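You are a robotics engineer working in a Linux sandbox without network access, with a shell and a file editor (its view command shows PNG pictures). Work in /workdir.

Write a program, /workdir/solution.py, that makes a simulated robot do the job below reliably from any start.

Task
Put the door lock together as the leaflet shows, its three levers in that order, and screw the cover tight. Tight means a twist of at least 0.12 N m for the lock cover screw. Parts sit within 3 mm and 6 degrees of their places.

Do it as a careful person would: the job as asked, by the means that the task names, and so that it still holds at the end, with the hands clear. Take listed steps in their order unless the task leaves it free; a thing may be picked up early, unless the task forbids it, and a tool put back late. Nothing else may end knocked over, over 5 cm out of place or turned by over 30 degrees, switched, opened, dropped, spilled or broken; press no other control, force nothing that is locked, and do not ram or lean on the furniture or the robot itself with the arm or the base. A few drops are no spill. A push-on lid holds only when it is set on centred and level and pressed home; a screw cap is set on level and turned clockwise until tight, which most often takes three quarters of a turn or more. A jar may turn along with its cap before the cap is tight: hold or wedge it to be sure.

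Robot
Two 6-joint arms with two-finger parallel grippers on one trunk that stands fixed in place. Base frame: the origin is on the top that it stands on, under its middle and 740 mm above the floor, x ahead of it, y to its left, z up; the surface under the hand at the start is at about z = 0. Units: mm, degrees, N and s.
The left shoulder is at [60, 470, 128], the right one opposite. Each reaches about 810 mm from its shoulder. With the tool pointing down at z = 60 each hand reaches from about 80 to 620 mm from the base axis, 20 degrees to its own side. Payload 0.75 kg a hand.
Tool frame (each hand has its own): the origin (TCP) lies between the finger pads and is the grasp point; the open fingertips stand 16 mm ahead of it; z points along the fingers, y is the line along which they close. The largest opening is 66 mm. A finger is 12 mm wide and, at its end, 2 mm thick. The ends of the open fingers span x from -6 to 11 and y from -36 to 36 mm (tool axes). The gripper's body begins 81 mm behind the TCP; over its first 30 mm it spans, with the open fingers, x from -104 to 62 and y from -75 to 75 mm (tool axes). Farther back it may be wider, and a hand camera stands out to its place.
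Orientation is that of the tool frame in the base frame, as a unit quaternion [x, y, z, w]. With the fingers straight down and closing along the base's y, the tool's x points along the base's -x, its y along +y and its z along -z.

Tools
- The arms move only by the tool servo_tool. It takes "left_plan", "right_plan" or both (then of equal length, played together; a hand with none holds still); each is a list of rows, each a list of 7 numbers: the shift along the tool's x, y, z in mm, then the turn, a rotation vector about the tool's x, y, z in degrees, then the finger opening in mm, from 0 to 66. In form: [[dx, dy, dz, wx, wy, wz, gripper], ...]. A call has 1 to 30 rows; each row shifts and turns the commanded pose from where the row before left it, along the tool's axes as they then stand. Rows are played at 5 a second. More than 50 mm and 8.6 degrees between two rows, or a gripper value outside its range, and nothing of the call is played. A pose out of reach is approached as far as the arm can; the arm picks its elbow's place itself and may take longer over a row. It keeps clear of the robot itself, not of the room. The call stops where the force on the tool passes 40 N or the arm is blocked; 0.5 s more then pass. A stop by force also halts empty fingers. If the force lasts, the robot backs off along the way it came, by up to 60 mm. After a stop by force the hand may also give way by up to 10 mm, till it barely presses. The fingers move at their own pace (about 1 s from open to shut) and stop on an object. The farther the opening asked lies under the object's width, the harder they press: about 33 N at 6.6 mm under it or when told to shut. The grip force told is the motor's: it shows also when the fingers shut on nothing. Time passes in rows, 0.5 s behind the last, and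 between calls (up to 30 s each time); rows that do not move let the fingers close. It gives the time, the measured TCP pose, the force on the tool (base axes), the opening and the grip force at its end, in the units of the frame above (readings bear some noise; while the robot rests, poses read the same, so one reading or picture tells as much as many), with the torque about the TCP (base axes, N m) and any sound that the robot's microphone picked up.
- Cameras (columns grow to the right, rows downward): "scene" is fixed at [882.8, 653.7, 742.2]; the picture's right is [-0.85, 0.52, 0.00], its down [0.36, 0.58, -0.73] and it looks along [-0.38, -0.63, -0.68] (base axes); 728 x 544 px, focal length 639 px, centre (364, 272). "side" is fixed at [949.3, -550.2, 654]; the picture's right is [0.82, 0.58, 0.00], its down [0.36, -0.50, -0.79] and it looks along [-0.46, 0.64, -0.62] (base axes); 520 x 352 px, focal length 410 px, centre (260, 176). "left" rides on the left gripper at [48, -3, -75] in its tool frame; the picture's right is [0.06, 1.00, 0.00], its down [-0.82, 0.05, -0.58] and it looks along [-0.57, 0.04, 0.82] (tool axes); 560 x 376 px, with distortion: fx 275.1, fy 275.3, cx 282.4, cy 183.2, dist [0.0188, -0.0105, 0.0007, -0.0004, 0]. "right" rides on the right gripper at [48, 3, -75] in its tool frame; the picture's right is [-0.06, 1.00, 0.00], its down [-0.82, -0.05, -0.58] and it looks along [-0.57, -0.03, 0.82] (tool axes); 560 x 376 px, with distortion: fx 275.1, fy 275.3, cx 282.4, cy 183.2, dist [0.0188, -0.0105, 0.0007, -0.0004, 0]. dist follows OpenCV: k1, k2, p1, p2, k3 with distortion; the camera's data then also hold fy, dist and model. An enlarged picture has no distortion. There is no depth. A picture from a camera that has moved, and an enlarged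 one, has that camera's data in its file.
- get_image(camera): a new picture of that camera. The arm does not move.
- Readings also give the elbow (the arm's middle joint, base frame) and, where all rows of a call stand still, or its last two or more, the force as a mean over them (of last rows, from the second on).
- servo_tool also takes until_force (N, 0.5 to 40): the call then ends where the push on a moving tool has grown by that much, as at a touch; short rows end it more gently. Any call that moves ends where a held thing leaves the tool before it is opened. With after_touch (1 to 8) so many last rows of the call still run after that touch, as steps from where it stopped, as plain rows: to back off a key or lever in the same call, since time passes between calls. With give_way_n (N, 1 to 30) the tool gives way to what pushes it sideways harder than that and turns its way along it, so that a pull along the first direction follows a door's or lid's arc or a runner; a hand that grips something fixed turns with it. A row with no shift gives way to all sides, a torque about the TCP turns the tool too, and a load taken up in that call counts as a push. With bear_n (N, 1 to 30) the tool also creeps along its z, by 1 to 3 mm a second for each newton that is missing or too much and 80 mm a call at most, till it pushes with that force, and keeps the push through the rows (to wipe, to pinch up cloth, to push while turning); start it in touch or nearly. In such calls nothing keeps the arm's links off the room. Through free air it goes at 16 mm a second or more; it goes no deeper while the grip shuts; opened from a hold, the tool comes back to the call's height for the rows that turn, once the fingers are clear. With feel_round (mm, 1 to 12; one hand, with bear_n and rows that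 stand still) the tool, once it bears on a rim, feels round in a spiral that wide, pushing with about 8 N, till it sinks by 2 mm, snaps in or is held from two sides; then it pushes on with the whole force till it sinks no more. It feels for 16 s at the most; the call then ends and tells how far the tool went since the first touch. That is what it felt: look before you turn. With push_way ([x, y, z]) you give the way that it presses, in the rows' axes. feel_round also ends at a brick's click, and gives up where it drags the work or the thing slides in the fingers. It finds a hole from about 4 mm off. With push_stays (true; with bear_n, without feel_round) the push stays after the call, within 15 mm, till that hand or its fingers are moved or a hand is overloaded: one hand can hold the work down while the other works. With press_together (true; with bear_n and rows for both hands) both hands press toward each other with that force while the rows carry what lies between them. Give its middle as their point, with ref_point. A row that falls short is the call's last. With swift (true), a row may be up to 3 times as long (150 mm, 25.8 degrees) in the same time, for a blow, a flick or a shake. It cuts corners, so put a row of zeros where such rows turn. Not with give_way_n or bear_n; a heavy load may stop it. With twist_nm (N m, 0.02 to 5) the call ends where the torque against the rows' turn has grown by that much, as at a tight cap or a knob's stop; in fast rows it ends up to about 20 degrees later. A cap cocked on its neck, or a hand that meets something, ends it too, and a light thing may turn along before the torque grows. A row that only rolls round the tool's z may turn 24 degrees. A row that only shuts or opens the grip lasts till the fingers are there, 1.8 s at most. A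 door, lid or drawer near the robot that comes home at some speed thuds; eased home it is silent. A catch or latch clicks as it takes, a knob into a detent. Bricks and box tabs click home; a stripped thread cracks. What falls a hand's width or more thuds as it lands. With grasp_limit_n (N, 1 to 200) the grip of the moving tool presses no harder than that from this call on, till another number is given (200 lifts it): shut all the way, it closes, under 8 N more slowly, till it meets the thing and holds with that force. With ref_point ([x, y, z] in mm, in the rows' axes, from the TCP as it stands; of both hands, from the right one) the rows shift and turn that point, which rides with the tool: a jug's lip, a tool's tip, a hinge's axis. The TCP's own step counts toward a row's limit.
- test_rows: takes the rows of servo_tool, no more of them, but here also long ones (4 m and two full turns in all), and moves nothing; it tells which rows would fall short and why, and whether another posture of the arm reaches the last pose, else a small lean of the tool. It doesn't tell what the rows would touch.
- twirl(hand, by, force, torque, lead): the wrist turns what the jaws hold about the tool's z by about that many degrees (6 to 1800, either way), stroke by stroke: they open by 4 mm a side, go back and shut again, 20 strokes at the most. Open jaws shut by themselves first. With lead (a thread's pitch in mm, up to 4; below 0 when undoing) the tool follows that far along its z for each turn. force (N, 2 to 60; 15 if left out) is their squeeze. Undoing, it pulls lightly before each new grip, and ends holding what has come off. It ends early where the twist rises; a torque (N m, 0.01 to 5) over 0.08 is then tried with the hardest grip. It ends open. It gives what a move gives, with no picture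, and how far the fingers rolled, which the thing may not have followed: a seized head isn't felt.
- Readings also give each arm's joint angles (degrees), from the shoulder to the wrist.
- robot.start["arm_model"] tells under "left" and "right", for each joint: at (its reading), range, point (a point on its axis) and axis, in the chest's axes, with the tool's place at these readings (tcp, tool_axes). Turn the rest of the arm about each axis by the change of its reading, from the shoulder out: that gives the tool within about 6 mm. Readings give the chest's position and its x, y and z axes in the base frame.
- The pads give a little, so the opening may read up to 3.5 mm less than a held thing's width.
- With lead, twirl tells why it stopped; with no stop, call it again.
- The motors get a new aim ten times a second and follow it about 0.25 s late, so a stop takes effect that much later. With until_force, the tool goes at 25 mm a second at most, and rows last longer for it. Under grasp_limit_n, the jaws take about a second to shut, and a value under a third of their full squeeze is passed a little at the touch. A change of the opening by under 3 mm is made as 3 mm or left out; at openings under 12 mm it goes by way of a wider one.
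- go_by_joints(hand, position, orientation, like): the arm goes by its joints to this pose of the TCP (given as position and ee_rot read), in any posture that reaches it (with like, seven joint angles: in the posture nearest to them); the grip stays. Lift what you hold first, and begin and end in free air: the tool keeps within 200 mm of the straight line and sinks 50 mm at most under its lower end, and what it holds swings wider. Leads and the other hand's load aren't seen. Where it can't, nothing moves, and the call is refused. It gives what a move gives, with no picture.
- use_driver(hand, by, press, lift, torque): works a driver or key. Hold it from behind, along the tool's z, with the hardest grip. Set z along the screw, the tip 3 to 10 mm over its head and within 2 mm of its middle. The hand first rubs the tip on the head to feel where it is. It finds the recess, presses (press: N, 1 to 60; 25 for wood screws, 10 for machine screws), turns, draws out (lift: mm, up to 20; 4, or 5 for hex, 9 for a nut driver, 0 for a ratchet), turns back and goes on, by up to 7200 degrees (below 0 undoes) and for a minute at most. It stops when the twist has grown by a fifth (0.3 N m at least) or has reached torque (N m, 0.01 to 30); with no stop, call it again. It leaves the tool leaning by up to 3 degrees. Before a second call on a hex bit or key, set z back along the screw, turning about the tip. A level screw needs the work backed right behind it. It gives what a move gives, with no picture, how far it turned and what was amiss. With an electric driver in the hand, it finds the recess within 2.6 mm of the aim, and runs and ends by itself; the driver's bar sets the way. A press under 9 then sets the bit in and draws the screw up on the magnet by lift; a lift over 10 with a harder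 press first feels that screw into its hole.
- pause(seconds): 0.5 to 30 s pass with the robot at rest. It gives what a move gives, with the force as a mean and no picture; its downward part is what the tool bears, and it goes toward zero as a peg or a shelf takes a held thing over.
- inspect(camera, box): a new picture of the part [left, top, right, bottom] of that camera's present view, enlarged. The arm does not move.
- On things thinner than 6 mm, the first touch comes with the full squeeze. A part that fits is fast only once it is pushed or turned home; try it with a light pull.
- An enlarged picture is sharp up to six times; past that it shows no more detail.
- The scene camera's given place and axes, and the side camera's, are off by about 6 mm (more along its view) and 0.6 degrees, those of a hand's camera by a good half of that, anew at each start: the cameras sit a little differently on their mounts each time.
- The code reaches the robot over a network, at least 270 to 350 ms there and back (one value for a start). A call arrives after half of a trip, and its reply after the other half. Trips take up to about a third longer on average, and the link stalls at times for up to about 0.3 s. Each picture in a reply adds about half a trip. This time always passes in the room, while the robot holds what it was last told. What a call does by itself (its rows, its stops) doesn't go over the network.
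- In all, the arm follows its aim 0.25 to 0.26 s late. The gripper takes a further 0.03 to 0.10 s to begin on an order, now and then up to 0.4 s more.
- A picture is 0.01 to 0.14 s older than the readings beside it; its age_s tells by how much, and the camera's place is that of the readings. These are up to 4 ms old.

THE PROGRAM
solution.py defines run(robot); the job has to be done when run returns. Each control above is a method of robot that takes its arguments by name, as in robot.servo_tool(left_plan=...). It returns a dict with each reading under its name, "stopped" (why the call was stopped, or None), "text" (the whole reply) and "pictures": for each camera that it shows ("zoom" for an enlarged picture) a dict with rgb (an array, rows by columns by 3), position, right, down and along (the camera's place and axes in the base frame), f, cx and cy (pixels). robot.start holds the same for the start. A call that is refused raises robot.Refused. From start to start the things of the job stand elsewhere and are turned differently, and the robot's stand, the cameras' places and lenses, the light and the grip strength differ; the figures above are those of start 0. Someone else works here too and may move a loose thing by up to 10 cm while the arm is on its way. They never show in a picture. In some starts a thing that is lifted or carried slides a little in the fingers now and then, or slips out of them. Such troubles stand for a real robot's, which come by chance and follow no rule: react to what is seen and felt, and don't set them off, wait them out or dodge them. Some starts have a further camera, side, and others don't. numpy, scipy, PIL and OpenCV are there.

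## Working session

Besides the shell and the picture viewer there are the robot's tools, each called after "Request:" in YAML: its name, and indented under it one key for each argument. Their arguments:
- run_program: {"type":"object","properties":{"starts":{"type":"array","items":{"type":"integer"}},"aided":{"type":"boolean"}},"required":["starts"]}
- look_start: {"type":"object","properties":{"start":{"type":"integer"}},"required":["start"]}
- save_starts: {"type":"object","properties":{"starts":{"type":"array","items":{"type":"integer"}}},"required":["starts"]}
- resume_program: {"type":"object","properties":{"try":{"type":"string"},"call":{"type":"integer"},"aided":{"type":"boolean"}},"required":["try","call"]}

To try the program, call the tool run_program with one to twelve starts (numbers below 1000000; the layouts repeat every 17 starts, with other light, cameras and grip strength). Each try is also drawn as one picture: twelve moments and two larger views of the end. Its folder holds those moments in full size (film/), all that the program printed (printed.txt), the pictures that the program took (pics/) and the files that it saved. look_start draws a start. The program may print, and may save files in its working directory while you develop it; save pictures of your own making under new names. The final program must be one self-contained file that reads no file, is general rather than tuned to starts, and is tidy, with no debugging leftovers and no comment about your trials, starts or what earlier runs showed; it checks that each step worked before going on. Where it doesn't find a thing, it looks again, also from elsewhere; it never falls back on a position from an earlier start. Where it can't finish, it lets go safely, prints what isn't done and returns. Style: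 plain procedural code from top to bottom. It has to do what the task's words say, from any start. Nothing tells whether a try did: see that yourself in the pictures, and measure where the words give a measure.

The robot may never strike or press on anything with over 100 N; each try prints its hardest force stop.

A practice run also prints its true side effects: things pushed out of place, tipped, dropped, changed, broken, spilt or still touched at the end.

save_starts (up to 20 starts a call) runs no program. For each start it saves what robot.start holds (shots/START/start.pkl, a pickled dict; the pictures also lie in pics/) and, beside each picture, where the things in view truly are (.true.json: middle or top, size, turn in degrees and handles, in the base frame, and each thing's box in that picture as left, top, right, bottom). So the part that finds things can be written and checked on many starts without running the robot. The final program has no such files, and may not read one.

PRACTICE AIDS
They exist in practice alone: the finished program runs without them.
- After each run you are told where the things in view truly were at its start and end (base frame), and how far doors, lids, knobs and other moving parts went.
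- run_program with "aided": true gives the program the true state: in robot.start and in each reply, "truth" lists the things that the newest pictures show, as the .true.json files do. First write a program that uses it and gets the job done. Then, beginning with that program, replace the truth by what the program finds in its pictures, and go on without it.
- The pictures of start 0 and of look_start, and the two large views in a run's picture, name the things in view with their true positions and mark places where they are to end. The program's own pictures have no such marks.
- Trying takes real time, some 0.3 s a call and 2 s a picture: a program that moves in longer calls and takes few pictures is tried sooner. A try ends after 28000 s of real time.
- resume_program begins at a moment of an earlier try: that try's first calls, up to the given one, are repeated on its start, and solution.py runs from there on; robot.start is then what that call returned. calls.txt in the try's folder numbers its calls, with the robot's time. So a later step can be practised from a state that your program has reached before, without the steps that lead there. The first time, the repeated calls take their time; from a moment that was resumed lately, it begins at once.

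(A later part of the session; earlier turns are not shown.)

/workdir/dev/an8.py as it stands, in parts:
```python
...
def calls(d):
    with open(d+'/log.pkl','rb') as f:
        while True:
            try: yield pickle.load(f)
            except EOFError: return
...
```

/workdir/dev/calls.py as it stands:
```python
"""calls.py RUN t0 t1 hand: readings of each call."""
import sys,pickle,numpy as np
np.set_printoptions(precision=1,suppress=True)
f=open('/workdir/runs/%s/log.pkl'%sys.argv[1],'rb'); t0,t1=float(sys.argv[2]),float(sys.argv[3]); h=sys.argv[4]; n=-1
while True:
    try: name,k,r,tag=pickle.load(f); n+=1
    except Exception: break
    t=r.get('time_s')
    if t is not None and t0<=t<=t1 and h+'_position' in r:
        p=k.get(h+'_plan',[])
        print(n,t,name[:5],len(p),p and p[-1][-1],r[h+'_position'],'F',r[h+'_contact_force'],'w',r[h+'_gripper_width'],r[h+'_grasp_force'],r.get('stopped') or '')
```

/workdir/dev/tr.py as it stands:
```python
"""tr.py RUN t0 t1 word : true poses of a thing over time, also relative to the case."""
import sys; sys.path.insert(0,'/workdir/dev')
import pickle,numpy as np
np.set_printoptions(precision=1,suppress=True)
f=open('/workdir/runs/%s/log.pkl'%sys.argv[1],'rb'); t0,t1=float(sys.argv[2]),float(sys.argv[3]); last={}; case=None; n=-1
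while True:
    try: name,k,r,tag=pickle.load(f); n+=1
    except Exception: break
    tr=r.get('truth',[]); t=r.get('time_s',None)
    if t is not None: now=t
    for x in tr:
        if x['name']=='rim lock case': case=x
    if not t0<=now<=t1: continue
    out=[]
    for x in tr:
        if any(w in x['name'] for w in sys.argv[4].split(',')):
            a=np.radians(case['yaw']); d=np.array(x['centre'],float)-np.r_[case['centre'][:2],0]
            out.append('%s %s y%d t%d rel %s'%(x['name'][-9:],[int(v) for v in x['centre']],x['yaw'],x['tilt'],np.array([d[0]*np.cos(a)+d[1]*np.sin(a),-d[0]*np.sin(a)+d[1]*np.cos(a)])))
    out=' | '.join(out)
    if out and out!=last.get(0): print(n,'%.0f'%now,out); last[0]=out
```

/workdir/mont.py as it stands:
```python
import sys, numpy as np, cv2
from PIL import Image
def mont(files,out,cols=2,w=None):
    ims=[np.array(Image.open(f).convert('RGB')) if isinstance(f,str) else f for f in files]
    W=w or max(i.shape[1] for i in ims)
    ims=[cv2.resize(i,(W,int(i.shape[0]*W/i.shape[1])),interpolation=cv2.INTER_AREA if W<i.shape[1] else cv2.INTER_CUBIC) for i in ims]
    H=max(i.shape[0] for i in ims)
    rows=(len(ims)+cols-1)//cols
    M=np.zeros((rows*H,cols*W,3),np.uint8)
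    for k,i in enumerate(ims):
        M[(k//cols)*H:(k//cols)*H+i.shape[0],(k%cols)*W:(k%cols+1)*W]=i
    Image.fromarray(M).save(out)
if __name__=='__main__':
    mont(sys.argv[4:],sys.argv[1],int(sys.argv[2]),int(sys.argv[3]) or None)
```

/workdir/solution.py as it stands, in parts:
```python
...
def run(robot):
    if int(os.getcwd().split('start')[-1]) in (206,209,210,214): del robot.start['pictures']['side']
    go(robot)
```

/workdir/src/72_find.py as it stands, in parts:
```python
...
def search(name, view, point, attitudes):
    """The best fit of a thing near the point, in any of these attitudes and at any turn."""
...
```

```bash
cd /workdir; cat src/82_pick.py src/83_regrasp.py src/84_seat.py src/86_case.py
```

```text
# ---------------------------------------------------------------- picking up and putting down


def backed(T, mm):
    """T moved up by mm, square to the line along which the fingers close."""
    return shift(*unit(UP - T[2, 1] * T[:3, 1]) * mm) @ T


def grip_room(name, at, pose, width, scene):
    """The cost of the fingers' want of room in taking this grip on a thing that lies at a pose, and the opening to come with."""
    T, choices = at @ pose, []
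    free = room(gripper(round(width)), T, scene, 2.5) if fits_between(name, pose, width) else 0
    for spare, cost in ((15, 0), (9, 0.4), (5, 1.2)) if free > 0.1 else ():
        model, beside = gripper(round(width + spare)), 4
        for mm in (4, 9, 18, 30, 45):
            beside = room(model, backed(T, mm), scene + [(MODELS[name], at, radius_of(name))], beside)
        under = room(model, T, scene, free)
        choices.append((tightness(under) / 2 + tightness(beside, 4) + cost, round(width + spare)))
        if beside == 4 and under >= free - 0.2:
            break
    return min(choices, default=(np.inf, 66))


def best_grip(hand, name, grips, later, at=None):
    """The best of these grips on a thing, as it lies or were it at a pose, with its cost; later is what each costs afterwards."""
    (poses, widths, extra), at = grips, place(name) if at is None else at
    costs, scene, best = extra + later + effort(hand, at @ poses), surroundings(name), dict(cost=np.inf)
    for k in np.argsort(costs):
        if costs[k] >= best["cost"]:
            break
        cost, width = grip_room(name, at, poses[k], widths[k], scene)
        if costs[k] + cost < best["cost"]:
            best = dict(cost=costs[k] + cost, pose=poses[k], width=widths[k], least=widths[k] - 4.5, opening=width)
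    return best


def seat_costs(hand, name):
    """What it costs to bring a part to its seat, for each grip."""
    k, tips, costs = seatable(name)
    out = np.full(len(GRIPS[name][0]), np.inf)
    np.minimum.at(out, k, costs + effort(hand, place(BASES[name]) @ tips))
    return out


def miss(name, why):
    now["missed"][name] = place(name)[:3, 3]
    raise Trouble("the %s %s" % (name, why))


def insist(camera, name, least, astray=np.zeros(6)):
    return look_at(camera, name, least, astray) or miss(whole(name), "is not where it was")


def reach_for(hand, name, grip):
    """Bring the open fingers to a grip, looking at the thing on the way down."""
    def pose():
        return place(name) @ grip["pose"]
    planned, model, scene = pose(), gripper(grip["opening"]), surroundings(name)
    wide = max([grip["opening"]] + [width for width in (36, 50, 66) if room(gripper(width), backed(planned, 45), scene) >= 12])
    if wide < 66:
        set_fingers(hand, wide)
    travel(hand, backed(planned, 45), wide)
    insist(hand, name, 0.42 if name in ("case", "cover") else 0.5, adrift(name, 3, 4))
    if not near(planned, pose(), 30, 12) or room(model, backed(pose(), 4), surroundings(name), 1) < 0:
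        raise Trouble("the %s lies otherwise than it seemed" % name)
    glide(hand, backed(pose(), 16), 15, width=grip["opening"])
    settle(hand, backed(pose(), 14), 2.5, 4, 2)
    insist(hand, name, 0.42, adrift(name, 1.5, 2))
    glide(hand, backed(pose(), 3), 6)
    under = apply(pose(), model["corners"])[:, 2].min() - corners_of(name)[:, 2].min() + lift_of(name)
    if name in LEVERS + SCREWS and abs(lift_of(name)) < 3 and under < 2.5:
        # A thin thing is taken with the fingertips resting on what it lies on.
        settle(hand, shift(0, 0, 2.5 - under) @ pose(), 1, 1, 1.2, 12)
        glide(hand, shift(0, 0, -1.5 - under) @ pose(), 2, free=False)
    else:
        settle(hand, pose(), 1.2, 0.7, 1.2, 12)


def grasp(hand, name, grip):
    """Shut the fingers on the thing."""
    if not grip["least"] < set_fingers(hand, 0, 3) < grip["width"] + 2.5:
        loosen(whole(name), adrift(whole(name), 3, 8))
        raise Trouble("the fingers did not get hold of the %s" % name)


def pick(hand, name, grip):
    reach_for(hand, name, grip)
    now["home"].discard(name)
    grasp(hand, name, grip)
    axis = place(name)[:3, 2]
    way = 55 * axis if name == "driver" and axis[2] > 0.9 else 35 * UP
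    hand_over(name, hand)
    loosen(name, (0.8, 1.2, 0.8, 2, 2, 3))
    glide(hand, shift(*way) @ tip(hand), 8, free=False)
    check_load(hand, name)
    now["fumbles"][name] = 0
    now["hemmed"].discard(name)


def check_load(hand, name):
    """See how the thing now lies in the fingers."""
    loosen(name, (0.3, 0.1, 0.3, 0.3, 1, 0.3))
    if width_of(hand) < 0.5 or not any(look_at(hand, name, 0.38, adrift(name, *astray)) for astray in ((2, 4), (6, 14))):
        raise Trouble("the %s is not in the fingers as it should be" % name)


def let_go(hand, width, onto=None):
    """Open the fingers without a jerk and draw them up."""
    relax(hand)
    load = load_of(hand)
    if load:
        hand_over(load, onto)
        loosen(load, (0.8, 0.8, 1.5, 2, 2, 2))
    set_fingers(hand, min(width, 66), 3)
    start = tip(hand)
    play(hand, [readings_for(hand, backed(start, mm)) for mm in (4, 8, 13, 20, 30, 42)], free=False)
# ---------------------------------------------------------------- putting a thing down to take it anew

YAWS = np.array(around(rz))
# Pairs of an attitude in which a thing may be let go on the bench, and the one in which it then comes to rest.
TOPPLES = [(rx(roll), rx(0)) for roll in (0, -20, 20, -40, 40, -55, 55)] + [(ry(pitch), rx(0)) for pitch in (-20, 20, -68, 68, -76, 76)]
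RESTS = {
    "follower": TOPPLES[:3] + [(rx(side * roll), rx(side * 90)) for side in (-1, 1) for roll in (90, 105)],
    "spring": [(T, T) for T in around(rx, 10)], "cover": TOPPLES[:1],
    "driver": [(rx(98) @ T, rx(98) @ T) for T in around(rz)],
    **dict.fromkeys(["latch", "dead bolt"], TOPPLES), **dict.fromkeys(LEVERS, TOPPLES + [(rx(180), rx(180))]),
    **dict.fromkeys(SCREWS, [(rx(tilt) @ T, rx(76) @ T) for T in around(rz, 10) for tilt in (56, 76, 110)])}
TOLL = 3.0


def gaps_on_bench(points, bodies):
    """How far these points, given as complex numbers, are from the footprints of the bodies; below zero within them."""
    free = np.ones((900, 500), np.uint8)
    for corners in bodies:
        cv2.fillConvexPoly(free, cv2.convexHull((corners[:, :2] / 2 + (0, 450)).round().astype(np.int32)), 0)
    outer, inner = (2 * cv2.distanceTransform(mask, cv2.DIST_L2, 5).clip(0, 500) for mask in (free, 1 - free))
    return (outer - inner)[(points.imag / 2 + 450).round().astype(int).clip(0, 899), (points.real / 2).round().astype(int).clip(0, 499)]


def free_spot(hand, name):
    """A bare place on the bench or a board, near the thing, where the hand can lean in any direction."""
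    ends, beyond = [place(board)[1, 3] for board in FURNITURE[1:3] if board in state], 255 - SIZES[name] / 2
    points = (np.arange(280, 571, 10)[:, None] + 1j * np.arange(min(ends) - beyond, max(ends) + beyond, 10)).ravel()
    others = [corners_of(other) for other in things() if other != name and carrier[other] not in HANDS]
    tall = [corners for corners in others if corners[:, 2].max() > 40]
    costs = ((SIZES[name] + 30 - gaps_on_bench(points, others)).clip(0) * 8 + (150 - gaps_on_bench(points, tall)).clip(0)
             + np.abs(np.abs(points - complex(*shoulder[hand][:2, 3])) - 360) + 0.2 * np.abs(points - complex(*place(name)[:2, 3])))
    return shift(points[costs.argmin()].real, points[costs.argmin()].imag, 0)


def on_bench(name, attitude):
    T = attitude @ shift(*-MIDDLES[name])
    return shift(0, 0, -corners_of(name, T)[:, 2].min()) @ T


def footing(name, attitude, spot):
    """Where a thing in this attitude is put down, and how far the fingers can go below it there.

    An upturned lever goes on the follower's ring, where fingers that lean enough to turn it over can take it."""
    if name in LEVERS and attitude[2, 2] < -0.9:
        return place("parts board") @ shift(55, -30, 13.5), 4.5
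    return spot, 0.0


def spot_costs(hand, name, spot, attitude, grips, widths):
    """The cost, by yaw and grip, of holding a thing on the spot; and by grip, how high it has to be for the fingers' sake."""
    tips, (spot, below) = on_bench(name, attitude) @ grips, footing(name, attitude, spot)
    drops = (0.8 - below - tips[:, 2, 3] + 5 * np.abs(tips[:, 2, 0]) + (widths / 2 + 5) * np.abs(tips[:, 2, 1])).clip(0)
    costs, good = np.full((len(YAWS), len(grips)), np.inf), (slant(tips) < 7) & (drops < 7)
    costs[:, good] = effort(hand, spot @ YAWS[:, None] @ tips[good])
    return costs, drops


def put_costs(hand, name, spot, later, grips, widths):
    """By way of resting: the cost of putting a thing down, by yaw and grip; of taking it again, by yaw; and the drops."""
    poses, spans, extra = GRIPS[name]
    useful, rows = np.isfinite(later), []
    for attitude, rest in RESTS[name]:
        (costs, drops), again = spot_costs(hand, name, spot, attitude, grips, widths), np.zeros((len(YAWS), 1))
        if np.isfinite(costs).any():
            again, lifts = spot_costs(hand, name, spot, rest, poses[useful], spans[useful])
            again = (again + (extra + later)[useful] + np.where(lifts > 0, np.inf, 0)).min(1, initial=np.inf, keepdims=True)
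        rows.append((costs + TOLL + drops / 3 + norm(gap(attitude, rest)) / 40, again, drops))
    return tuple(map(np.array, zip(*rows)))


def detour_costs(hand, name, spot, later):
    """What each grip costs afterwards, if the thing may be put down once more on its way."""
    costs, again, _ = put_costs(hand, name, spot, later, *GRIPS[name][:2])
    return np.minimum(later, (costs + again).min((0, 1)))


def put_plan(hand, name, spot, later):
    """The cost and pose of the best way to put down a thing as it lies in the fingers."""
    grip, scene, best = inv(state[name]), surroundings(name), (np.inf, None)
    costs, again, drops = (table[..., 0] for table in put_costs(hand, name, spot, later, grip[None], np.array([width_of(hand)])))
    totals = costs + again
    for yaw in np.argsort(totals.min(0)):
        for way in np.argsort(totals[:, yaw])[:4]:
            T, rest = (footing(name, attitude, spot)[0] @ YAWS[yaw] @ on_bench(name, attitude) for attitude in RESTS[name][way])
            T = shift(0, 0, drops[way] + 0.5) @ T
            if totals[way, yaw] < best[0] - 0.7 and room(gripper(width_of(hand) + 6), shift(0, 0, 4) @ T @ grip, scene) > 3:
                cost = costs[way, yaw] + best_grip(hand, name, GRIPS[name], later, shift(0, 0, 0.3) @ rest)["cost"]
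                best = min(best, (cost, T), key=lambda item: item[0])
                break
    return best


def put_down(hand, name, T):
    """Set the held thing on the bench at T, and see where it comes to rest."""
    goal = T @ inv(state[name])
    travel(hand, shift(0, 0, 25) @ goal)
    glide(hand, shift(0, 0, 3) @ goal, 8)
    settle(hand, goal, 5, 1, 3, free=False)
    let_go(hand, width_of(hand) + 8)
    now["missed"][name] = place(name)[:3, 3]


def rake(hand, name):
    """Draw a thing that offers no grip toward open ground, with the shut fingertips on top of it."""
    model, T, scene = MODELS[name], place(name), surroundings(name)
    rise = apply(T, model["bodies"][0].mean(0)) + np.outer(np.arange(0, 40, 0.5), UP)
    top = rise[np.argmax(depth_in(model["solids"], apply(inv(T), rise)) < 0)]
    skin, ways = apply(T, model["skin"]), np.exp(1j * np.radians(np.arange(0, 360, 15)))
    bodies = [apply(pose, body) for other, pose, _ in scene for body in other["bodies"]]
    bodies = [body for body in bodies if body[:, 2].max() > skin[:, 2].min() + 2]
    gaps = sum(gaps_on_bench(skin[:, :2] @ (1, 1j) + mm * ways[:, None], bodies).min(1).clip(0, 30) for mm in (8, 20, 35))
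    pull = shift(35 * ways[gaps.argmax()].real, 35 * ways[gaps.argmax()].imag, 0)
    poses = np.array([facing_pose(hand, top, lean, roll) for lean in (0, 15, 30) for roll in range(-135, 180, 45)])
    costs = effort(hand, poses) + [tightness(min(room(gripper(0), end @ pose, scene) for end in (np.eye(4), pull))) for pose in poses]
    if costs.min() < np.inf:
        start = poses[costs.argmin()]
        set_fingers(hand, 0)
        travel(hand, backed(start, 30))
        glide(hand, backed(start, 5), 8)
        settle(hand, backed(start, 3), 1.5, 1)
        glide(hand, backed(start, -6), 2, free=False)
        glide(hand, pull @ backed(start, -6), 4, free=False)
        let_go(hand, 0)
    miss(name, "offers the %s hand no grip" % hand)
# ---------------------------------------------------------------- bringing a thing to its seat

# The height above its seat at which a thing first meets its base, and how far off its seat it may be left.
ENTRIES = {"latch": 15, "follower": 4.6, "spring": 12.3, "dead bolt": 22, **dict(zip(LEVERS, (19, 16, 13))), "cover": 6.2,
           **dict.fromkeys(SCREWS, 5.2), "driver": 36}
SLACK = {**dict.fromkeys(PARTS, (2.4, 5)), "latch": (2, 5), "follower": (2.4, 3.2), "spring": (2.8, 6), "cover": (2, 1.6),
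         **dict.fromkeys(SCREWS, (2.5, 12)), "driver": (8, 14)}
LANDED = 2.6    # a thing that stops less than this above its goal has arrived


def seat_plan(hand, name, options):
    """The cost, pose and drop of the best of these ways to seat a thing as it lies in the fingers."""
    grip = inv(state[name])
    costs, choices = effort(hand, place(BASES[name]) @ options @ grip), []
    for i in np.argsort(costs)[:4]:
        cost, drop = drop_for(name, options[i], grip, width_of(hand) + 1)
        choices.append((costs[i] + cost, options[i], drop))
    return min(choices, key=lambda item: item[0])


def look_at_seat(hand, name):
    """See the held thing and the base under it in the same light."""
    base = BASES[name]
    seat = corners_of(name, place(base) @ SEATS[name])
    check_load(hand, name)
    loosen(base, adrift(base, 0.2, 0.1))
    if name == "cover":
        seen = look_from_afar(name, base)
    else:
        view = zoom(hand, np.vstack([seat, corners_of("case")[8:16]]), 10) if base == "case" else zoom(hand, seat, 40)
        seen = observe(base, view, 0.42, adrift(base, 1, 1))
    if not seen:
        miss(base, "is not where it was")
    if name in SCREWS:
        look_from_afar(name, "cover")
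        view = zoom(hand, np.vstack([seat, corners_of(name)]), 5)
        observe(name, view, 0.45)
        observe("cover", view, 0.55, adrift(base, 1, 0))


def look_from_afar(name, base):
    """See a thing together with its base by each camera that stands off. Tells whether any shows the base."""
    seen = False
    for camera in fixed_cameras() + list(now["witnesses"]):
        view = zoom(camera, np.vstack([corners_of(name), corners_of(base)]), 8)
        seen |= observe(base, view, 0.48, adrift(whole(base), 1, 0.5))
        observe(name, view, 0.55 if name in SCREWS else 0.48)
    return seen


def sink(hand, goal, beyond):
    """Lower the hand to goal and this far beyond in short steps, bearing lightly and steering where it catches."""
    push, caught, left = np.zeros(2), 0, gap(goal, tip(hand))[2]
    while left > 0.7 - beyond and caught < (2 if left < LANDED else 5):
        play(hand, [readings_for(hand, shift(*push, max(left - 3.5 - min(caught, 1), -0.3 - beyond)) @ goal)], free=False)
        off = gap(goal, tip(hand))
        push, caught = (push / 2, 0) if left - off[2] > 0.8 else ((push - 0.7 * off[:2]).clip(-4, 4), caught + 1)
        left = off[2]


def offsets_for(name):
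    """How far along the case from its seat a part goes in, and is left.

    The latch goes in with its tail clear of the guides and is then drawn out; the spring goes midway between that tail and its stop."""
    if name == "spring" and "latch" in state:
        return (np.clip((inv(place("case")) @ place("latch") - SEATS["latch"])[0, 3], -1, 3) / 2,) * 2
    return (1.3, -1.0) if name == "latch" else (0.0, 0.0)


def insert(hand, name, seating, drop):
    """Lower the held thing into its seat and let it go. Where it catches, look again and try a little aside."""
    def goal(height, aside=0j):
        return place(BASES[name]) @ shift(aside.real, aside.imag, height) @ seating @ inv(state[name])
    travel(hand, goal(ENTRIES[name] + 16))
    if name in SCREWS + ["cover"]:
        call_witness(hand, place(name)[:3, 3] - 20 * UP)
    look_at_seat(hand, name)
    entering, staying = offsets_for(name)
    for aside in entering + np.r_[0, 0, 1.6 * np.exp(2.5j * np.arange(5))]:
        glide(hand, goal(ENTRIES[name] + 5), 6, free=False)
        look_at_seat(hand, name)
        settle(hand, goal(ENTRIES[name] + 2.5, aside), 0.7, 1.5, 0.6, 10)
        sink(hand, goal(drop, aside), 0 if name in LEVERS else 1.5)
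        look_at_seat(hand, name)
        if gap(goal(drop), tip(hand))[2] < LANDED:
            break
    else:
        raise Trouble("the %s does not go down into its seat" % name)
    if name in ("latch", "spring", "dead bolt"):
        settle(hand, goal(drop + gap(goal(drop), tip(hand))[2] + 0.2, staying), 0.7, 1.5, 2, 6, free=False)
    let_go(hand, width_of(hand) + 5, BASES[name])


def nearest_seat(name):
    """Of the poses in which a thing is in its seat, the one most like the pose that it has."""
    T = inv(place(BASES[name])) @ place(name)
    return max((SEATS[name] @ alike for alike in ALIKE.get(name, [np.eye(4)])), key=lambda seat: (seat * T)[:3, :3].sum())


def seat_error(name):
    """How far a thing is from its seat, in mm and degrees; a screw or the driver may be lower."""
    step = gap(nearest_seat(name), inv(place(BASES[name])) @ place(name))
    if name in SCREWS + ["driver"]:
        return norm(step[:3].clip((-np.inf, -np.inf, 0))), angle(place(name)[:3, 2], UP)
    return norm(step[:3]), norm(step[4:] if name == "spring" else step[3:])


def judge(name):
    """Note whether a thing that has just been seen is in its seat; the cover is then one with the case."""
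    now["home"].discard(name)
    if all(np.less(seat_error(name), SLACK[name])):
        now["home"].add(name)
        hand_over(name, BASES[name])
        if name == "cover":
            believe(name, SEATS[name], (0.2, 0.2, 0.1, 0.05, 0.05, 0.2), on="case")
    return name in now["home"]


def seated(name):
    return name in now["home"] and name not in now["missed"]


def review(hand, name):
    """Look, with open fingers, at how a thing has come to rest on its base."""
    set_fingers(hand, 66, 4)
    if name == "cover":
        look_from_afar(name, "case")
        look_over(place(name)[:3, 3], 280, 25, hand)
    look_at(hand, BASES[name], 0.42, adrift(BASES[name], 1, 1))
    insist(hand, name, 0.42, adrift(name, 2, 5))
    if name in SCREWS or not judge(name):
        look_from_afar(name, BASES[name])
        judge(name)
# ---------------------------------------------------------------- bringing the case within a hand's reach


def carried(cells, points):
    """For each (x, y, yaw) of the case, where these points of its plan, given as complex numbers, come to lie."""
    return cells[:, :1] + 1j * cells[:, 1:2] + points * np.exp(1j * np.radians(cells[:, 2:]))


def span_costs(hand, cells, tips, costs):
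    """For each (x, y, yaw) of the case, the least cost of having the hand at any of these poses in the case's frame."""
    wrists, order = wrist_of(tips), np.argsort(costs)
    order = order[np.unique((wrists[order] / 18).round(), axis=0, return_index=True)[1]]
    toward = (complex(*shoulder[hand][:2, 3]) - cells[:, 0] - 1j * cells[:, 1]) * np.exp(-1j * np.radians(cells[:, 2]))
    spans = distance.cdist(np.column_stack([toward.real, toward.imag, np.full(len(cells), shoulder[hand][2, 3])]), wrists[order])
    return (costs[order] + np.interp(spans, (550, 570, 583, 592, 598, 700), (0, 0.3, 1, 2.2, 8, 60))).min(1)


def work_costs(hand, names, cells):
    """For each (x, y, yaw) of the case, the cost of fitting these parts with this hand."""
    total = np.zeros(len(cells))
    for name in names:
        seats = carried(cells, complex(*SEATS[name][:2, 3]))
        total += brushing(hand, np.column_stack([seats.real, seats.imag, np.full(len(cells), 270)]))
        if not seated(name):
            k, tips, costs = seatable(name)
            poses, _, extra = GRIPS[name]
            picks = np.minimum(effort(hand, place(name) @ poses), 3) if name in state else 0 * extra
            total += span_costs(hand, cells, tips, costs + extra[k] + picks[k] + slant(tips))
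        if name in SCREWS and hand == hand_for("driver"):
            leans = np.array([np.eye(4)] + [way @ ry(TILT) for way in around(rz, 30)])
            total += 2 * span_costs(hand, cells, SEATS[name] @ shift(0, 0, 14) @ leans @ HAFT, np.r_[0, np.full(12, 1.5)])
    return total


def bench_room(cells):
    """For each (x, y, yaw) of the case, its gaps to each board, the leaflet, the loose things and those that it hems in."""
    ends = np.array([95 + 70j, -95 + 70j, -95 - 70j, 95 - 70j])
    points = carried(cells, np.linspace(ends, np.roll(ends, 1), 14, endpoint=False).ravel())
    others = {name for name in things() if not set(chain(name)) & {"case", *HANDS}}
    groups = [[name] for name in FURNITURE[1:]] + [SEATS, now["hemmed"]]
    return np.column_stack([gaps_on_bench(points, [corners_of(name) for name in others & set(group)]).min(1) for group in groups])


def case_route(hand, names):
    """Poses that take the case, clear of the other things, to where the hand can fit these parts best."""
    T = place("case")
    steps = np.arange(-18, 19)
    grid = np.stack(np.meshgrid(T[0, 3] + 10 * steps, T[1, 3] + 12 * steps, heading(T[:3, 0]) + 6 * steps, indexing="ij"), -1)
    here = (18, 18, 18)
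    gaps = bench_room(grid.reshape(-1, 3)).reshape(*grid.shape[:3], -1)
    crowding = (((18, 18, 32, 30) - gaps[..., :4]).clip(0) ** 2).sum(-1)
    hindrance = ((34, 70) - gaps[..., 3:]).max(-1).clip(0) ** 2
    allowed = (gaps >= np.minimum((-8, -8, 6, 6, 6), gaps[here])).all(-1) & (grid[..., 0] <= max(T[0, 3], 520))
    # The closed case is moved by its round boss, which cannot turn it, and only where there is need: a jolt turns the follower.
    toll = np.where(allowed & ((steps == 0) | (not closed())), crowding / 1200, np.inf)
    moves = np.stack(np.meshgrid(*[(-1, 0, 1)] * 3, indexing="ij"), -1)
    fares = norm(moves * (0.04, 0.05, 0.12), axis=-1)
    costs = np.full(toll.shape, np.inf)
    costs[here] = 0
    for _ in range(36):
        costs = np.minimum(costs, ndimage.grey_erosion(costs, structure=-fares, mode="nearest") + toll)
    reached = np.isfinite(costs)
    totals = costs + (5 if closed() else 1.3) * (costs > 0) + hindrance / 100
    totals[reached] += work_costs(hand, names, grid[reached]) + (crowding[reached] - crowding[here]).clip(0) / 120
    route = [np.unravel_index(totals.argmin(), totals.shape)]
    line = unit(np.subtract(route[0], here))
    while route[-1] != here:
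        # Of equal ways take the straightest: the case turns most easily while it slides.
        nearby = (route[-1] + moves.reshape(-1, 3)).clip(0, 36)
        prices = costs[tuple(nearby.T)] + fares.ravel() + 0.01 * norm(np.cross(nearby - here, line), axis=1)
        route.append(tuple(nearby[np.where((nearby == route[-1]).all(1), np.inf, prices).argmin()]))
    return [shift(*grid[cell][:2], 0) @ rz(grid[cell][2]) for cell in route[-2::-1]]


def slide_case(step, pivot):
    """Take it that the case went along with this step of a point on it."""
    state["case"] = shift(*pivot[:2] + step[:2], 0) @ rz(step[5]) @ shift(*-pivot[:2], 0) @ state["case"]
    slip = np.r_[np.radians(np.cross(UP, state["case"][:3, 3] - pivot)), UP] * (2 + 0.3 * abs(step[5]) + 0.1 * norm(step[:3]))
    loosen("case", np.outer(slip, slip) + np.diag([2.0, 2.0, 0, 0, 0, 0]))


def case_grip(hand, handle, route):
    """The best grip for leading the case along the route."""
    T = place("case")
    grips = inv(T) @ place(handle) @ GRIPS[handle][0]
    step = gap(T, route[min(5, len(route) - 1)])
    spin, arms = 65 * np.radians(step[5]), grips[:, :3, 3] @ T[:3, :3].T
    twist = np.abs(65 * spin - np.cross(arms, step[:3])[:, 2]) / np.hypot(norm(step[:2]), spin)
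    efforts = np.array([effort(hand, pose @ grips) for pose in route[:14]])
    return best_grip(hand, handle, GRIPS[handle], 2 * efforts.clip(0, 6).mean(0) + efforts[:4].max(0) / 4 + twist / 20)


def drag_case(hand, handle, grip, route):
    """Lead the case along as much of the route as one grip allows."""
    reach_for(hand, handle, grip)
    grasp(hand, handle, grip)
    hold, unloaded, stuck = inv(place("case")) @ place(handle) @ grip["pose"], bias[hand], 0
    try:
        while route and stuck < 4:
            T, start = place("case"), tip(hand)
            left = np.array([norm(gap(T, pose) * (1, 1, 0, 0, 0, 1.5)) for pose in route])
            route = route[left.argmin():]
            stuck = 0 if left.argmin() else stuck + 1
            if len(route) == 1 and left.min() < 6:
                break
            goal = route[min(2 + stuck // 2, len(route) - 1)] @ inv(T) @ start
            twist = wrap(gap(start, goal)[5] + heading(start[:2, 1]) - heading((T @ hold)[:2, 1]))
            # More twist would prise the jaws open, and their snapping back would shake the parts.
            goal = frame((rz(np.clip(twist, -8, 8)) @ T @ hold)[:3, :3], np.r_[goal[:2, 3], (T @ hold)[2, 3]])
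            if effort(hand, goal) == np.inf or room(gripper(width_of(hand)), goal, surroundings(*PARTS, "case")) < 3:
                break
            doubt[hand] = 3 * SCATTER ** 2
            glide(hand, goal, 8)
            slide_case(gap(start, tip(hand)), start[:3, 3])
            if not any(look_at(camera, "case", 0.45) for camera in fixed_cameras() + [hand]):
                break
    finally:
        bias[hand] = unloaded
        let_go(hand, grip["opening"])
        loosen("case", (1.5, 1.5, 0, 0, 0, 1.5))
    insist(hand, "case", 0.42, adrift("case", 3, 3))


def bring_case(hand, names):
    """Move the case, by a wall or by the cover's boss, until the hand can fit these things with ease."""
    handle = "cover" if seated("cover") else "case"
    for _ in range(6):
        start, route = place("case"), case_route(hand, names)
        if not route:
            return
        grips = {mover: case_grip(mover, handle, route) for mover in HANDS}
        mover = min(HANDS, key=lambda mover: grips[mover]["cost"] + 2 * (mover != hand))
        if grips[mover]["cost"] == np.inf:
            return
        make_way_for(mover)
        drag_case(mover, handle, grips[mover], route)
        for camera in fixed_cameras():
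            look_at_furniture(camera, place("case")[:3, 3], 140)
        if near(start, place("case"), 4, 3):
            return
```

```bash
cd /workdir; cat src/88_drive.py; cat dev/load.py; bash dev/w.sh 036_start205 945 1012 | cut -c1-220
```

```text
# ---------------------------------------------------------------- turning the screws

LEAD, HOME = 0.8, 36.2    # the thread's pitch, and the height of a screw's foot when its head bears on the cover
TWIST = 0.22              # N m read at the wrist: the 0.12 asked for, and the most that the wrist's own friction adds


def hole_of(screw, height=0.0):
    """The point this high above the cover, on the screw's axis."""
    return apply(place("case"), (*SEATS[screw][:2, 3], WALL + 2.6 + height))


def standing(screw):
    """The gap between a screw's head and the cover."""
    return (inv(place("case")) @ place(screw))[2, 3] - HOME


def over_hole(hand, screw, height, roll, tool):
    """The hand with the tool, a frame that rides on it, over the screw's hole; it leans only for want of reach."""
    def pose(height, lean):
        return facing_pose(hand, hole_of(screw, height), lean, roll) @ swing(tool[:3, 2], -UP) @ shift(*-tool[:3, 3])
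    span = norm(wrist_of(pose(4, 0)) - shoulder[hand][:3, 3])
    return pose(height, np.clip((span - 586) / 4.3, 0, TILT))


def free_rolls(hand, screw, tool):
    """The first and last roll of the longest clockwise stroke for which the hand has reach and room."""
    def free(roll):
        T = over_hole(hand, screw, 0, roll, tool)
        return bool(effort(hand, T) < np.inf and room(gripper(34), T, partner(hand)) > 15)
    runs = [list(rolls) for good, rolls in itertools.groupby(range(155, -156, -10), free) if good]
    rolls = max(runs, key=len, default=[0])
    if rolls[0] - rolls[-1] < 60:
        raise Trouble("the %s hand has no room to turn the %s" % (hand, screw))
    return rolls[0], rolls[-1]


def turn_wrist(hand, degrees):
    send(hand, [command[hand] + (0, 0, 0, 0, 0, degrees * k / 14) for k in range(1, 15)], degrees=23)


def run_down(hand, screw):
    """Spin a screw that stands in its hole down to the cover with the fingertips."""
    def goal(height):
        return over_hole(hand, screw, height, first, pinch)
    pinch, left = shift(-2.5, 0, 0) @ DOWN, standing(screw) / LEAD * 360 + 60
    make_way_for(hand)
    first, last = free_rolls(hand, screw, pinch)
    travel(hand, goal(30), 18)
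    insist(hand, "cover", 0.42, adrift("cover", 2, 2))
    glide(hand, goal(13), 8)
    settle(hand, goal(12), 1.5, 2)
    while left > 0:
        insist(hand, "cover", 0.42)
        unloaded, low = bias[hand], goal(max(0.9, standing(screw) - 1.5))
        settle(hand, low, 0.9, 0.7, 1, 12)
        if not (near(tip(hand), low, 2.6, 4) and 6 < set_fingers(hand, 0) < 10.5):
            break
        stroke = min(first - last, left + 30)
        sunk, left = np.clip(standing(screw), 0, LEAD * stroke / 370), left - 0.97 * stroke
        believe(screw, shift(*SEATS[screw][:2, 3], HOME + standing(screw) - sunk), (0.2, 0.2, 1, 1, 1, 1), on="case")
        loosen("case", (2.5, 2.5, 0, 0, 0, 1.5))
        turn_wrist(hand, stroke)
        set_fingers(hand, 17)
        # Fingertips that rubbed on the cover would walk off and catch on the head.
        bias[hand] = unloaded
        glide(hand, shift(0, 0, 5) @ tip(hand), 6, free=False)
        turn_wrist(hand, -stroke)
    let_go(hand, 17)
    review(hand, screw)


def engage(hand, screw, roll):
    """Set the driver's tip into the recess of the screw's head."""
    def goal(height):
        return over_hole(hand, screw, standing(screw) + 4.1 + height, roll, state["driver"])
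    travel(hand, goal(24))
    for height in (12, 3, 3, 3, 3):
        check_load(hand, "driver")
        insist(hand, "cover", 0.42, adrift("cover", 1, 1))
        look_from_afar("driver", "cover")
        settle(hand, goal(height), 1, 1.5, 0.8)
        if height == 3:
            if settle(hand, goal(-0.8), 1, 0.9, 1, 6, free=False):
                return
            glide(hand, goal(7), 5, free=False)
    raise Trouble("the driver does not find the recess of the %s" % screw)


def draw_out(hand):
    """Ease the twist off the driver and lift it; a tip that still binds would take the case along."""
    relax(hand)
    start = place("driver")
    for back in (3, 6, 1, 9):
        eased = start @ rz(back) @ inv(state["driver"])
        glide(hand, eased, 5, free=False)
        pull = -glide(hand, shift(0, 0, 7) @ eased, 3, free=False)[hand + "_contact_force"][2]
        if pull < 8 and gap(eased, tip(hand))[2] > 3:
            break
    glide(hand, shift(0, 0, 24) @ eased, 5, free=False)


def drive(hand, screw):
    """Press the driver into the screw's head and turn it in small steps. Gives the twist that it then bears."""
    call_witness(hand, hole_of(screw))
    first, last = free_rolls(hand, screw, state["driver"])
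    first, twists = min(first, last + 220), [0.0]
    engage(hand, screw, first)
    for down, degrees in [(2.4, 0)] * 3 + [(0, 8)] * ((first - last) // 8):
        off = (hole_of(screw) - place("driver")[:3, 3])[:2]
        if norm(off) > 9 or np.mean(twists[-2:]) > 0.28 or min(twists[-5:]) > TWIST:
            break
        aim = shift(*0.7 * off, -down) @ links(hand, command[hand])[2] @ state["driver"] @ rz(-degrees) @ inv(state["driver"])
        twists.append(-tip(hand)[:3, 2] @ send(hand, [solve(hand, aim)])[hand + "_wrist_torque"])
    loosen("case", (2, 2, 0, 0, 0, 3))
    draw_out(hand)
    return np.mean(twists[-2:])
"""Development only: runs the source pieces in one namespace."""
import glob,sys,os
sys.path.insert(0,'/workdir/dev'); sys.path.insert(0,'/workdir')
for _f in sorted(glob.glob('/workdir/'+os.environ.get('SRC','src')+'/*.py')): exec(compile(open(_f).read(),_f,'exec'))
from PIL import Image
from mont import mont
import rec
np.set_printoptions(precision=2,suppress=True,linewidth=170)
def draw(view,items,k=1,others=(),im=None,crop=None):
    im=cv2.resize(view['rgb'],None,fx=k,fy=k,interpolation=cv2.INTER_CUBIC) if im is None else im
    allp=[]
    for n,(m,T) in enumerate(items):
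        s=showing(m,T,view,others); px=(project(view,apply(T,m['points'][s]))+.5)*k-.5; allp.append(px)
        for p in px: cv2.circle(im,(int(p[0]*16),int(p[1]*16)),10,[(255,0,0),(0,255,0),(0,255,255),(255,0,255)][n%4],-1,cv2.LINE_AA,4)
    if crop and len(np.vstack(allp)):
        p=np.vstack(allp); c=(p.min(0)+p.max(0))/2; s=max((p.max(0)-p.min(0))*[1,1.33])/2+crop
        im=cv2.getRectSubPix(im,(int(2*s),int(1.5*s)),tuple(map(float,c)))
    return im
def ortho(view,T,z,xr,yr,k,grid=10):
    xs=np.arange(xr[0],xr[1],1/k); ys=np.arange(yr[1],yr[0],-1/k); X,Y=np.meshgrid(xs,ys)
    px=project(view,apply(T,np.stack([X,Y,0*X+z],-1))).astype(np.float32)
    im=cv2.remap(view['rgb'],px[...,0],px[...,1],cv2.INTER_CUBIC)
    im=(255*(im/255.)**.7).astype(np.uint8)
    for x in np.arange(np.ceil(xr[0]/grid)*grid,xr[1],grid):
        cv2.putText(im,'%d'%x,(int((x-xr[0])*k)-8,12),0,.4,(255,0,0),1)
        for y in np.arange(np.ceil(yr[0]/grid)*grid,yr[1],grid):
            cv2.drawMarker(im,(int(round((x-xr[0])*k)),int(round((yr[1]-y)*k))),(255,0,0),0,5,1)
    for y in np.arange(np.ceil(yr[0]/grid)*grid,yr[1],grid): cv2.putText(im,'%d'%y,(0,int((yr[1]-y)*k)+4),0,.4,(255,0,0),1)
    return im
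def truth_pose(t): return shift(t['centre'][0],t['centre'][1],0)@rz(t['yaw'])
952 settle False calls 12 [-0.7 0.8 -2.7 0.2 0.1 -0]
959 #261 case left True 
959 #262 first screw left True 
959 #263 case scene True 
959 #264 first screw scene True 
959 #265 case side True 
959 #266 first screw side True 
959 REVIEW first screw True [-0.4 0.1 0.2 0.8 1.4 1.3]
963 #267 cover left True 
966 #268 cover left True 
981 stroke 310 w 7.8 z 53.4 [([459, 45, 54], -125, 2)] ([425, 40, 25], -169, 0)
987 #269 cover left True 
1007 #270 case left True 
1007 #271 first screw left False share 0.2 len 949
1007 !! review the first screw is not where it was
1007 !! run_down the first screw is not where it was
1007 !! fit_screw the first screw is not where it was
1007 LOCATE first screw [459.9 48.9 40.8]
```

```bash
cd /workdir; python dev/calls.py 036_start205 959 1008 left | cut -c1-200; python dev/tr.py 036_start205 959 1012 screw,case | cut -c1-200; cd runs/036_start205; python ../../mont.py /tmp/m.png 3 420 v262.jpg v267.jpg v268.jpg v269.jpg v270.jpg v271.jpg
```

```text
639 959.0 servo 1 66.0 [456.4, 43.2, 105.0] F [-1.8, 1.8, -1.3] w 65.6 0.0 
644 963.1 servo 2 18.0 [455.6, 43.8, 90.2] F [6.8, -6.3, 0.6] w 17.8 0.1 
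646 965.2 servo 3 18.0 [456.4, 44.1, 77.9] F [6.5, -5.9, -0.3] w 17.8 0.0 
647 966.4 servo 2 18.0 [455.7, 43.2, 76.5] F [5.7, -6.5, 1.8] w 17.8 0.1 
649 968.4 servo 2 18.0 [455.5, 45.8, 67.4] F [-0.9, 0.5, -0.8] w 17.8 0.0 
650 969.6 servo 2 18.0 [455.9, 44.5, 67.6] F [-5.5, 6.3, -1.6] w 17.8 0.1 
651 970.9 servo 2 18.0 [456.3, 44.6, 67.7] F [-4.8, 5.8, -0.5] w 17.8 0.2 
652 972.1 servo 2 18.0 [455.6, 43.5, 68.1] F [-4.3, 4.4, -1.2] w 17.8 0.0 
653 973.4 servo 2 18.0 [454.7, 45.4, 63.7] F [-1.1, 0.3, 3.0] w 18.1 0.2 
654 974.6 servo 2 18.0 [455.7, 44.1, 67.9] F [-5.5, 5.9, -1.1] w 17.8 0.0 
655 975.8 servo 2 18.0 [455.9, 43.8, 67.0] F [5.7, -5.2, 0.7] w 17.8 0.0 
656 977.5 servo 1 0.0 [455.3, 45.4, 65.4] F [-1.7, 0.5, -0.6] w 7.8 28.8 
657 981.3 servo 15 0.0 [456.8, 45.5, 69.8] F [2.1, -2.6, -0.1] w 7.8 28.5 
658 982.6 servo 1 17.0 [457.1, 45.2, 69.3] F [2.7, -2.9, 0.1] w 17.0 0.0 
659 983.8 servo 2 17.0 [458.1, 44.1, 76.8] F [3.9, -4.6, -0.5] w 17.0 0.0 
660 987.6 servo 15 17.0 [458.1, 44.1, 76.4] F [1.8, -2.3, -0.4] w 17.0 0.0 
662 989.7 servo 3 17.0 [454.1, 41.0, 71.4] F [-3.6, 1.3, 4.2] w 17.0 0.5 
663 991.0 servo 2 17.0 [457.6, 43.8, 69.6] F [-1.6, 1.9, 0.6] w 17.0 0.1 
664 992.2 servo 2 17.0 [455.4, 46.3, 63.6] F [-5.3, 5.0, 1.4] w 16.7 0.0 
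665 993.5 servo 2 17.0 [457.1, 45.7, 63.8] F [6.5, -6.2, 0.7] w 17.0 0.4 
666 994.7 servo 2 17.0 [456.3, 46.2, 64.9] F [1.4, -1.8, -2.2] w 17.0 0.1 
667 996.0 servo 2 17.0 [458.6, 43.6, 70.4] F [4.0, -4.2, -0.1] w 17.0 0.1 
668 997.2 servo 2 17.0 [455.0, 46.2, 63.9] F [0.9, -0.8, 1.3] w 17.0 0.1 
669 998.4 servo 2 17.0 [457.2, 45.6, 65.3] F [-1.4, 1.5, 0.3] w 17.0 0.1 
670 999.7 servo 2 17.0 [456.7, 45.4, 67.1] F [0.6, 0.7, -1.5] w 17.0 0.0 
671 1000.9 servo 1 0.0 [457.3, 44.1, 71.7] F [2.2, -1.3, -1.1] w 0.0 22.5 
672 1002.1 servo 2 0.0 [456.9, 44.0, 72.9] F [-4.2, 3.8, -1.3] w 0.0 22.5 
673 1003.4 servo 1 17.0 [457.4, 43.3, 71.0] F [2.2, -3.1, -0.1] w 17.0 0.0 
674 1005.6 servo 7 17.0 [456.9, 44.7, 113.8] F [-4.3, 5.8, -1.8] w 17.0 0.1 
675 1007.3 servo 1 66.0 [456.9, 44.3, 114.6] F [-4.0, 4.9, -0.3] w 65.9 0.1 
639 959 lock case [425, 39, 25] y-170 t0 rel [-0.  0.] | ver screw [452, 343, 12] y45 t71 rel [ -79.4 -294.7] | ver screw [457, 43, 48] y-176 t0 rel [-32.2   1.6] | rewdriver [393, 284, 57] y-81 t83 r
656 978 lock case [425, 40, 25] y-169 t0 rel [-0.  0.] | ver screw [452, 343, 12] y45 t71 rel [ -84.3 -292.3] | ver screw [456, 44, 50] y-175 t0 rel [-31.2   2. ] | rewdriver [393, 284, 57] y-81 t83 r
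657 981 lock case [425, 40, 25] y-169 t0 rel [-0.  0.] | ver screw [452, 343, 12] y45 t71 rel [ -84.3 -292.3] | ver screw [459, 45, 54] y-125 t2 rel [-34.3   1.6] | rewdriver [393, 284, 57] y-81 t83 r
658 983 lock case [425, 40, 25] y-169 t0 rel [-0.  0.] | ver screw [452, 343, 12] y45 t71 rel [ -84.3 -292.3] | ver screw [453, 44, 49] y-90 t61 rel [-28.2   1.4] | rewdriver [393, 284, 57] y-81 t83 r
662 990 lock case [425, 40, 25] y-169 t0 rel [-0.  0.] | ver screw [452, 343, 12] y45 t71 rel [ -84.3 -292.3] | ver screw [450, 42, 51] y-88 t93 rel [-24.9   2.8] | rewdriver [393, 284, 57] y-81 t83 r
663 991 lock case [425, 40, 25] y-169 t0 rel [-0.  0.] | ver screw [452, 343, 12] y45 t71 rel [ -84.3 -292.3] | ver screw [451, 49, 50] y-114 t75 rel [-27.2  -3.9] | rewdriver [393, 284, 57] y-81 t83 
664 992 lock case [425, 40, 25] y-169 t0 rel [-0.  0.] | ver screw [452, 343, 12] y45 t71 rel [ -84.3 -292.3] | ver screw [453, 52, 50] y-129 t75 rel [-29.8  -6.4] | rewdriver [393, 284, 57] y-81 t83 
665 994 lock case [425, 40, 25] y-169 t0 rel [-0.  0.] | ver screw [452, 343, 12] y45 t71 rel [ -84.3 -292.3] | ver screw [453, 52, 50] y-128 t75 rel [-29.8  -6.4] | rewdriver [393, 284, 57] y-81 t83 
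```

View /tmp/m.png

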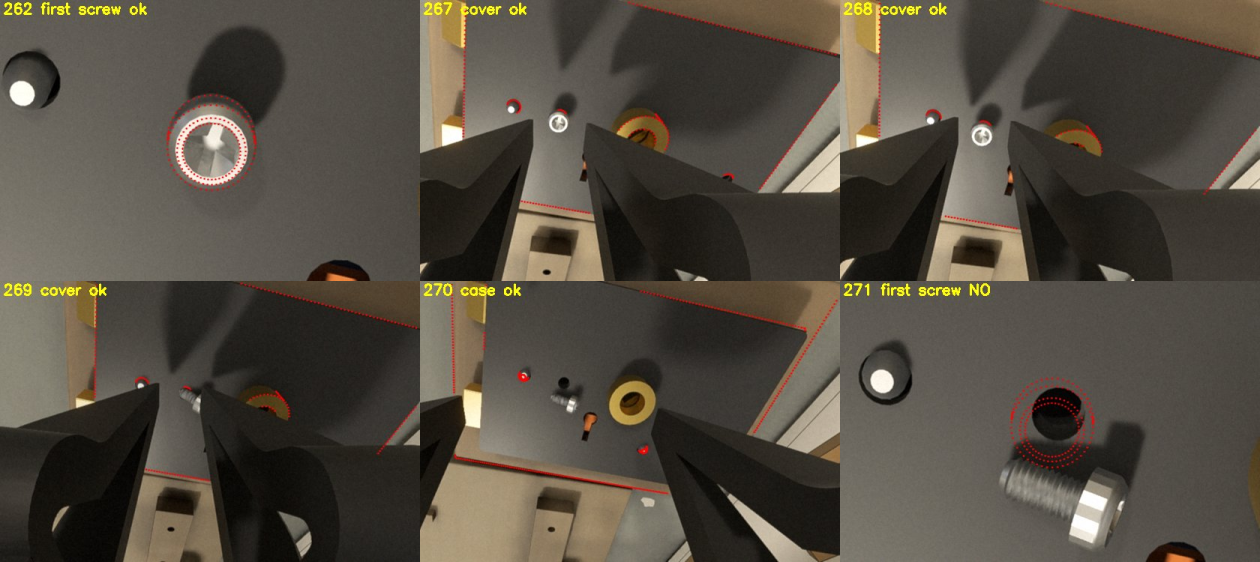

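```bash
cd /workdir; cat dev/calls.py; cat > /tmp/st.py <<'E'
import sys,subprocess,re,glob
import numpy as np
for d in sorted(glob.glob('/workdir/runs/%s_*'%sys.argv[1])):
    n=d.split('/')[-1]
    out=subprocess.run(['python','dev/calls.py',n,'0','9999','left'],capture_output=True,text=True).stdout.splitlines()
    rows=[]
    for a,b,c in zip(out,out[1:],out[2:]):
        if ' servo 15 0.0 ' in c and ' servo 1 0.0' in b:
            z=[float(re.search(r'\[([^\]]*)\]',l).group(1).split(',')[2]) for l in (a,b,c)]
            rows.append('%+.1f/%+.1f'%(z[1]-z[0],z[2]-z[1]))
    print(n,' '.join(rows))
E
python /tmp/st.py 036
```

```text
"""calls.py RUN t0 t1 hand: readings of each call."""
import sys,pickle,numpy as np
np.set_printoptions(precision=1,suppress=True)
f=open('/workdir/runs/%s/log.pkl'%sys.argv[1],'rb'); t0,t1=float(sys.argv[2]),float(sys.argv[3]); h=sys.argv[4]; n=-1
while True:
    try: name,k,r,tag=pickle.load(f); n+=1
    except Exception: break
    t=r.get('time_s')
    if t is not None and t0<=t<=t1 and h+'_position' in r:
        p=k.get(h+'_plan',[])
        print(n,t,name[:5],len(p),p and p[-1][-1],r[h+'_position'],'F',r[h+'_contact_force'],'w',r[h+'_gripper_width'],r[h+'_grasp_force'],r.get('stopped') or '')
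036_start204 -0.8/-0.7 -0.3/-0.6 +0.1/-0.7 -0.3/-0.4 -0.1/+0.0 +0.0/+0.1 +0.0/+0.0 +0.1/-0.1 +0.1/-0.5 +0.0/-0.5 +0.0/-0.3 +0.2/-0.4 -0.2/-0.4 +0.3/-0.4 -0.5/-0.5 -0.3/-0.5 +0.5/-0.2 +0.4/-0.5 -0.1/+0.3
036_start205 -1.6/+4.4 -1.8/-0.2 +0.0/-0.7 +0.0/-0.3 -0.3/-0.1 -0.1/+0.0 +0.2/-0.2 +0.1/-0.1 +0.2/+0.2 +0.1/-0.1 -0.6/-0.6 -0.5/-0.7 +0.6/-0.8 +0.1/+0.0 -0.2/-0.6 -0.9/-0.1 -0.6/+0.1
036_start206 -1.1/-0.7 +0.0/-0.4 -1.6/+0.1 +1.5/-0.8 -0.2/-0.8 +0.0/-0.6 -0.1/-0.3 +0.0/-0.1 -0.8/-1.1 -0.4/-0.7 -0.3/-0.6 +0.3/-0.8 +0.0/-0.5 +0.1/-0.4 -0.2/-0.3 +0.3/+0.2
036_start207 -0.1/-0.7 +0.1/-0.4 -0.1/-0.3 +0.0/-0.6 +0.6/-0.6 +0.2/-0.7 +0.3/-0.6 +0.7/-0.1 +0.0/-0.2 -0.1/-0.7 -0.1/-0.7 +0.0/+0.0 +0.0/+0.0 +0.0/+0.0 +0.0/-0.3 +0.0/+0.0
036_start208 -1.2/+0.3 -0.3/-0.7 -0.3/-0.9 +0.1/-0.1 +0.1/-0.1 -0.5/+0.1 +0.2/-0.8 -0.1/+0.2 -1.0/-0.8 -0.3/-0.2 -0.1/-0.1 -0.4/-0.1 -0.2/+0.3 +0.1/+0.0 -0.2/+0.1 +0.0/-0.1 -0.1/+0.4 -0.6/+0.4
036_start209 -0.9/-0.8 +0.2/-0.7 +0.0/-0.7 -0.2/-0.4 +0.0/-0.4 +0.5/-0.4 +0.3/-0.4 +0.1/+0.3 -0.3/+0.0 -0.4/-0.8 -0.7/-0.7 -0.3/-0.4 -0.4/-0.8 -0.5/-0.4 +0.0/+0.0 +0.1/-0.5 -1.0/-0.2
036_start210 -0.6/-0.9 +0.1/-0.6 +0.1/-0.5 +0.1/-0.6 +0.0/-0.7 +0.1/-0.6 +0.0/+0.1 -0.1/+0.0 -0.7/-0.5 -0.2/-0.9 -0.5/-0.8 -0.2/-0.5 +0.0/+0.1 +0.1/-0.8 +0.2/-0.1 +0.2/-0.2
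036_start211 -0.8/-0.7 -0.4/-0.7 +0.1/-0.7 +0.0/-0.7 +0.0/+0.0 -0.3/-0.2 -0.2/+0.0 +0.0/+0.1 +0.0/-0.5 +0.1/-0.6 -0.5/-0.8 -1.0/-0.3 +0.0/+0.2 -1.1/+0.1 +0.1/-0.2 +0.0/+0.2
036_start214 
036_start215 -2.5/-0.6 -0.9/-0.8 +0.0/-0.6 +0.3/-0.5 -0.9/-0.1 +0.0/+0.0 -0.6/-0.1 -0.1/+0.6 -0.8/-0.6 +0.1/-0.5 +0.1/-0.8 -0.6/-0.5 +0.3/-0.4 +0.1/+0.0 +0.1/+0.1 +0.1/+0.8
036_start217 -1.1/-0.5 +0.1/-0.1 +0.2/-0.2 +0.0/-0.6 -0.1/-0.2 +0.1/-0.5 +0.0/-0.2 +0.0/+0.0 -0.3/-0.6 +0.2/-0.3 -0.1/-0.3 +0.0/-0.3 +0.0/-0.4 +0.0/+0.0 +0.0/-0.3 -0.2/-0.4
036_start219 -0.5/-0.5 +0.0/-0.4 +0.0/-0.6 -0.2/-0.6 +0.0/-0.2 +0.0/-0.3 +0.3/-0.5 +0.1/-0.1 -0.4/-0.6 +0.0/-0.6 +0.3/-0.5 +0.1/-0.3 +0.1/-0.5 +0.0/-0.5 -0.5/+0.0 -0.3/-0.1
```

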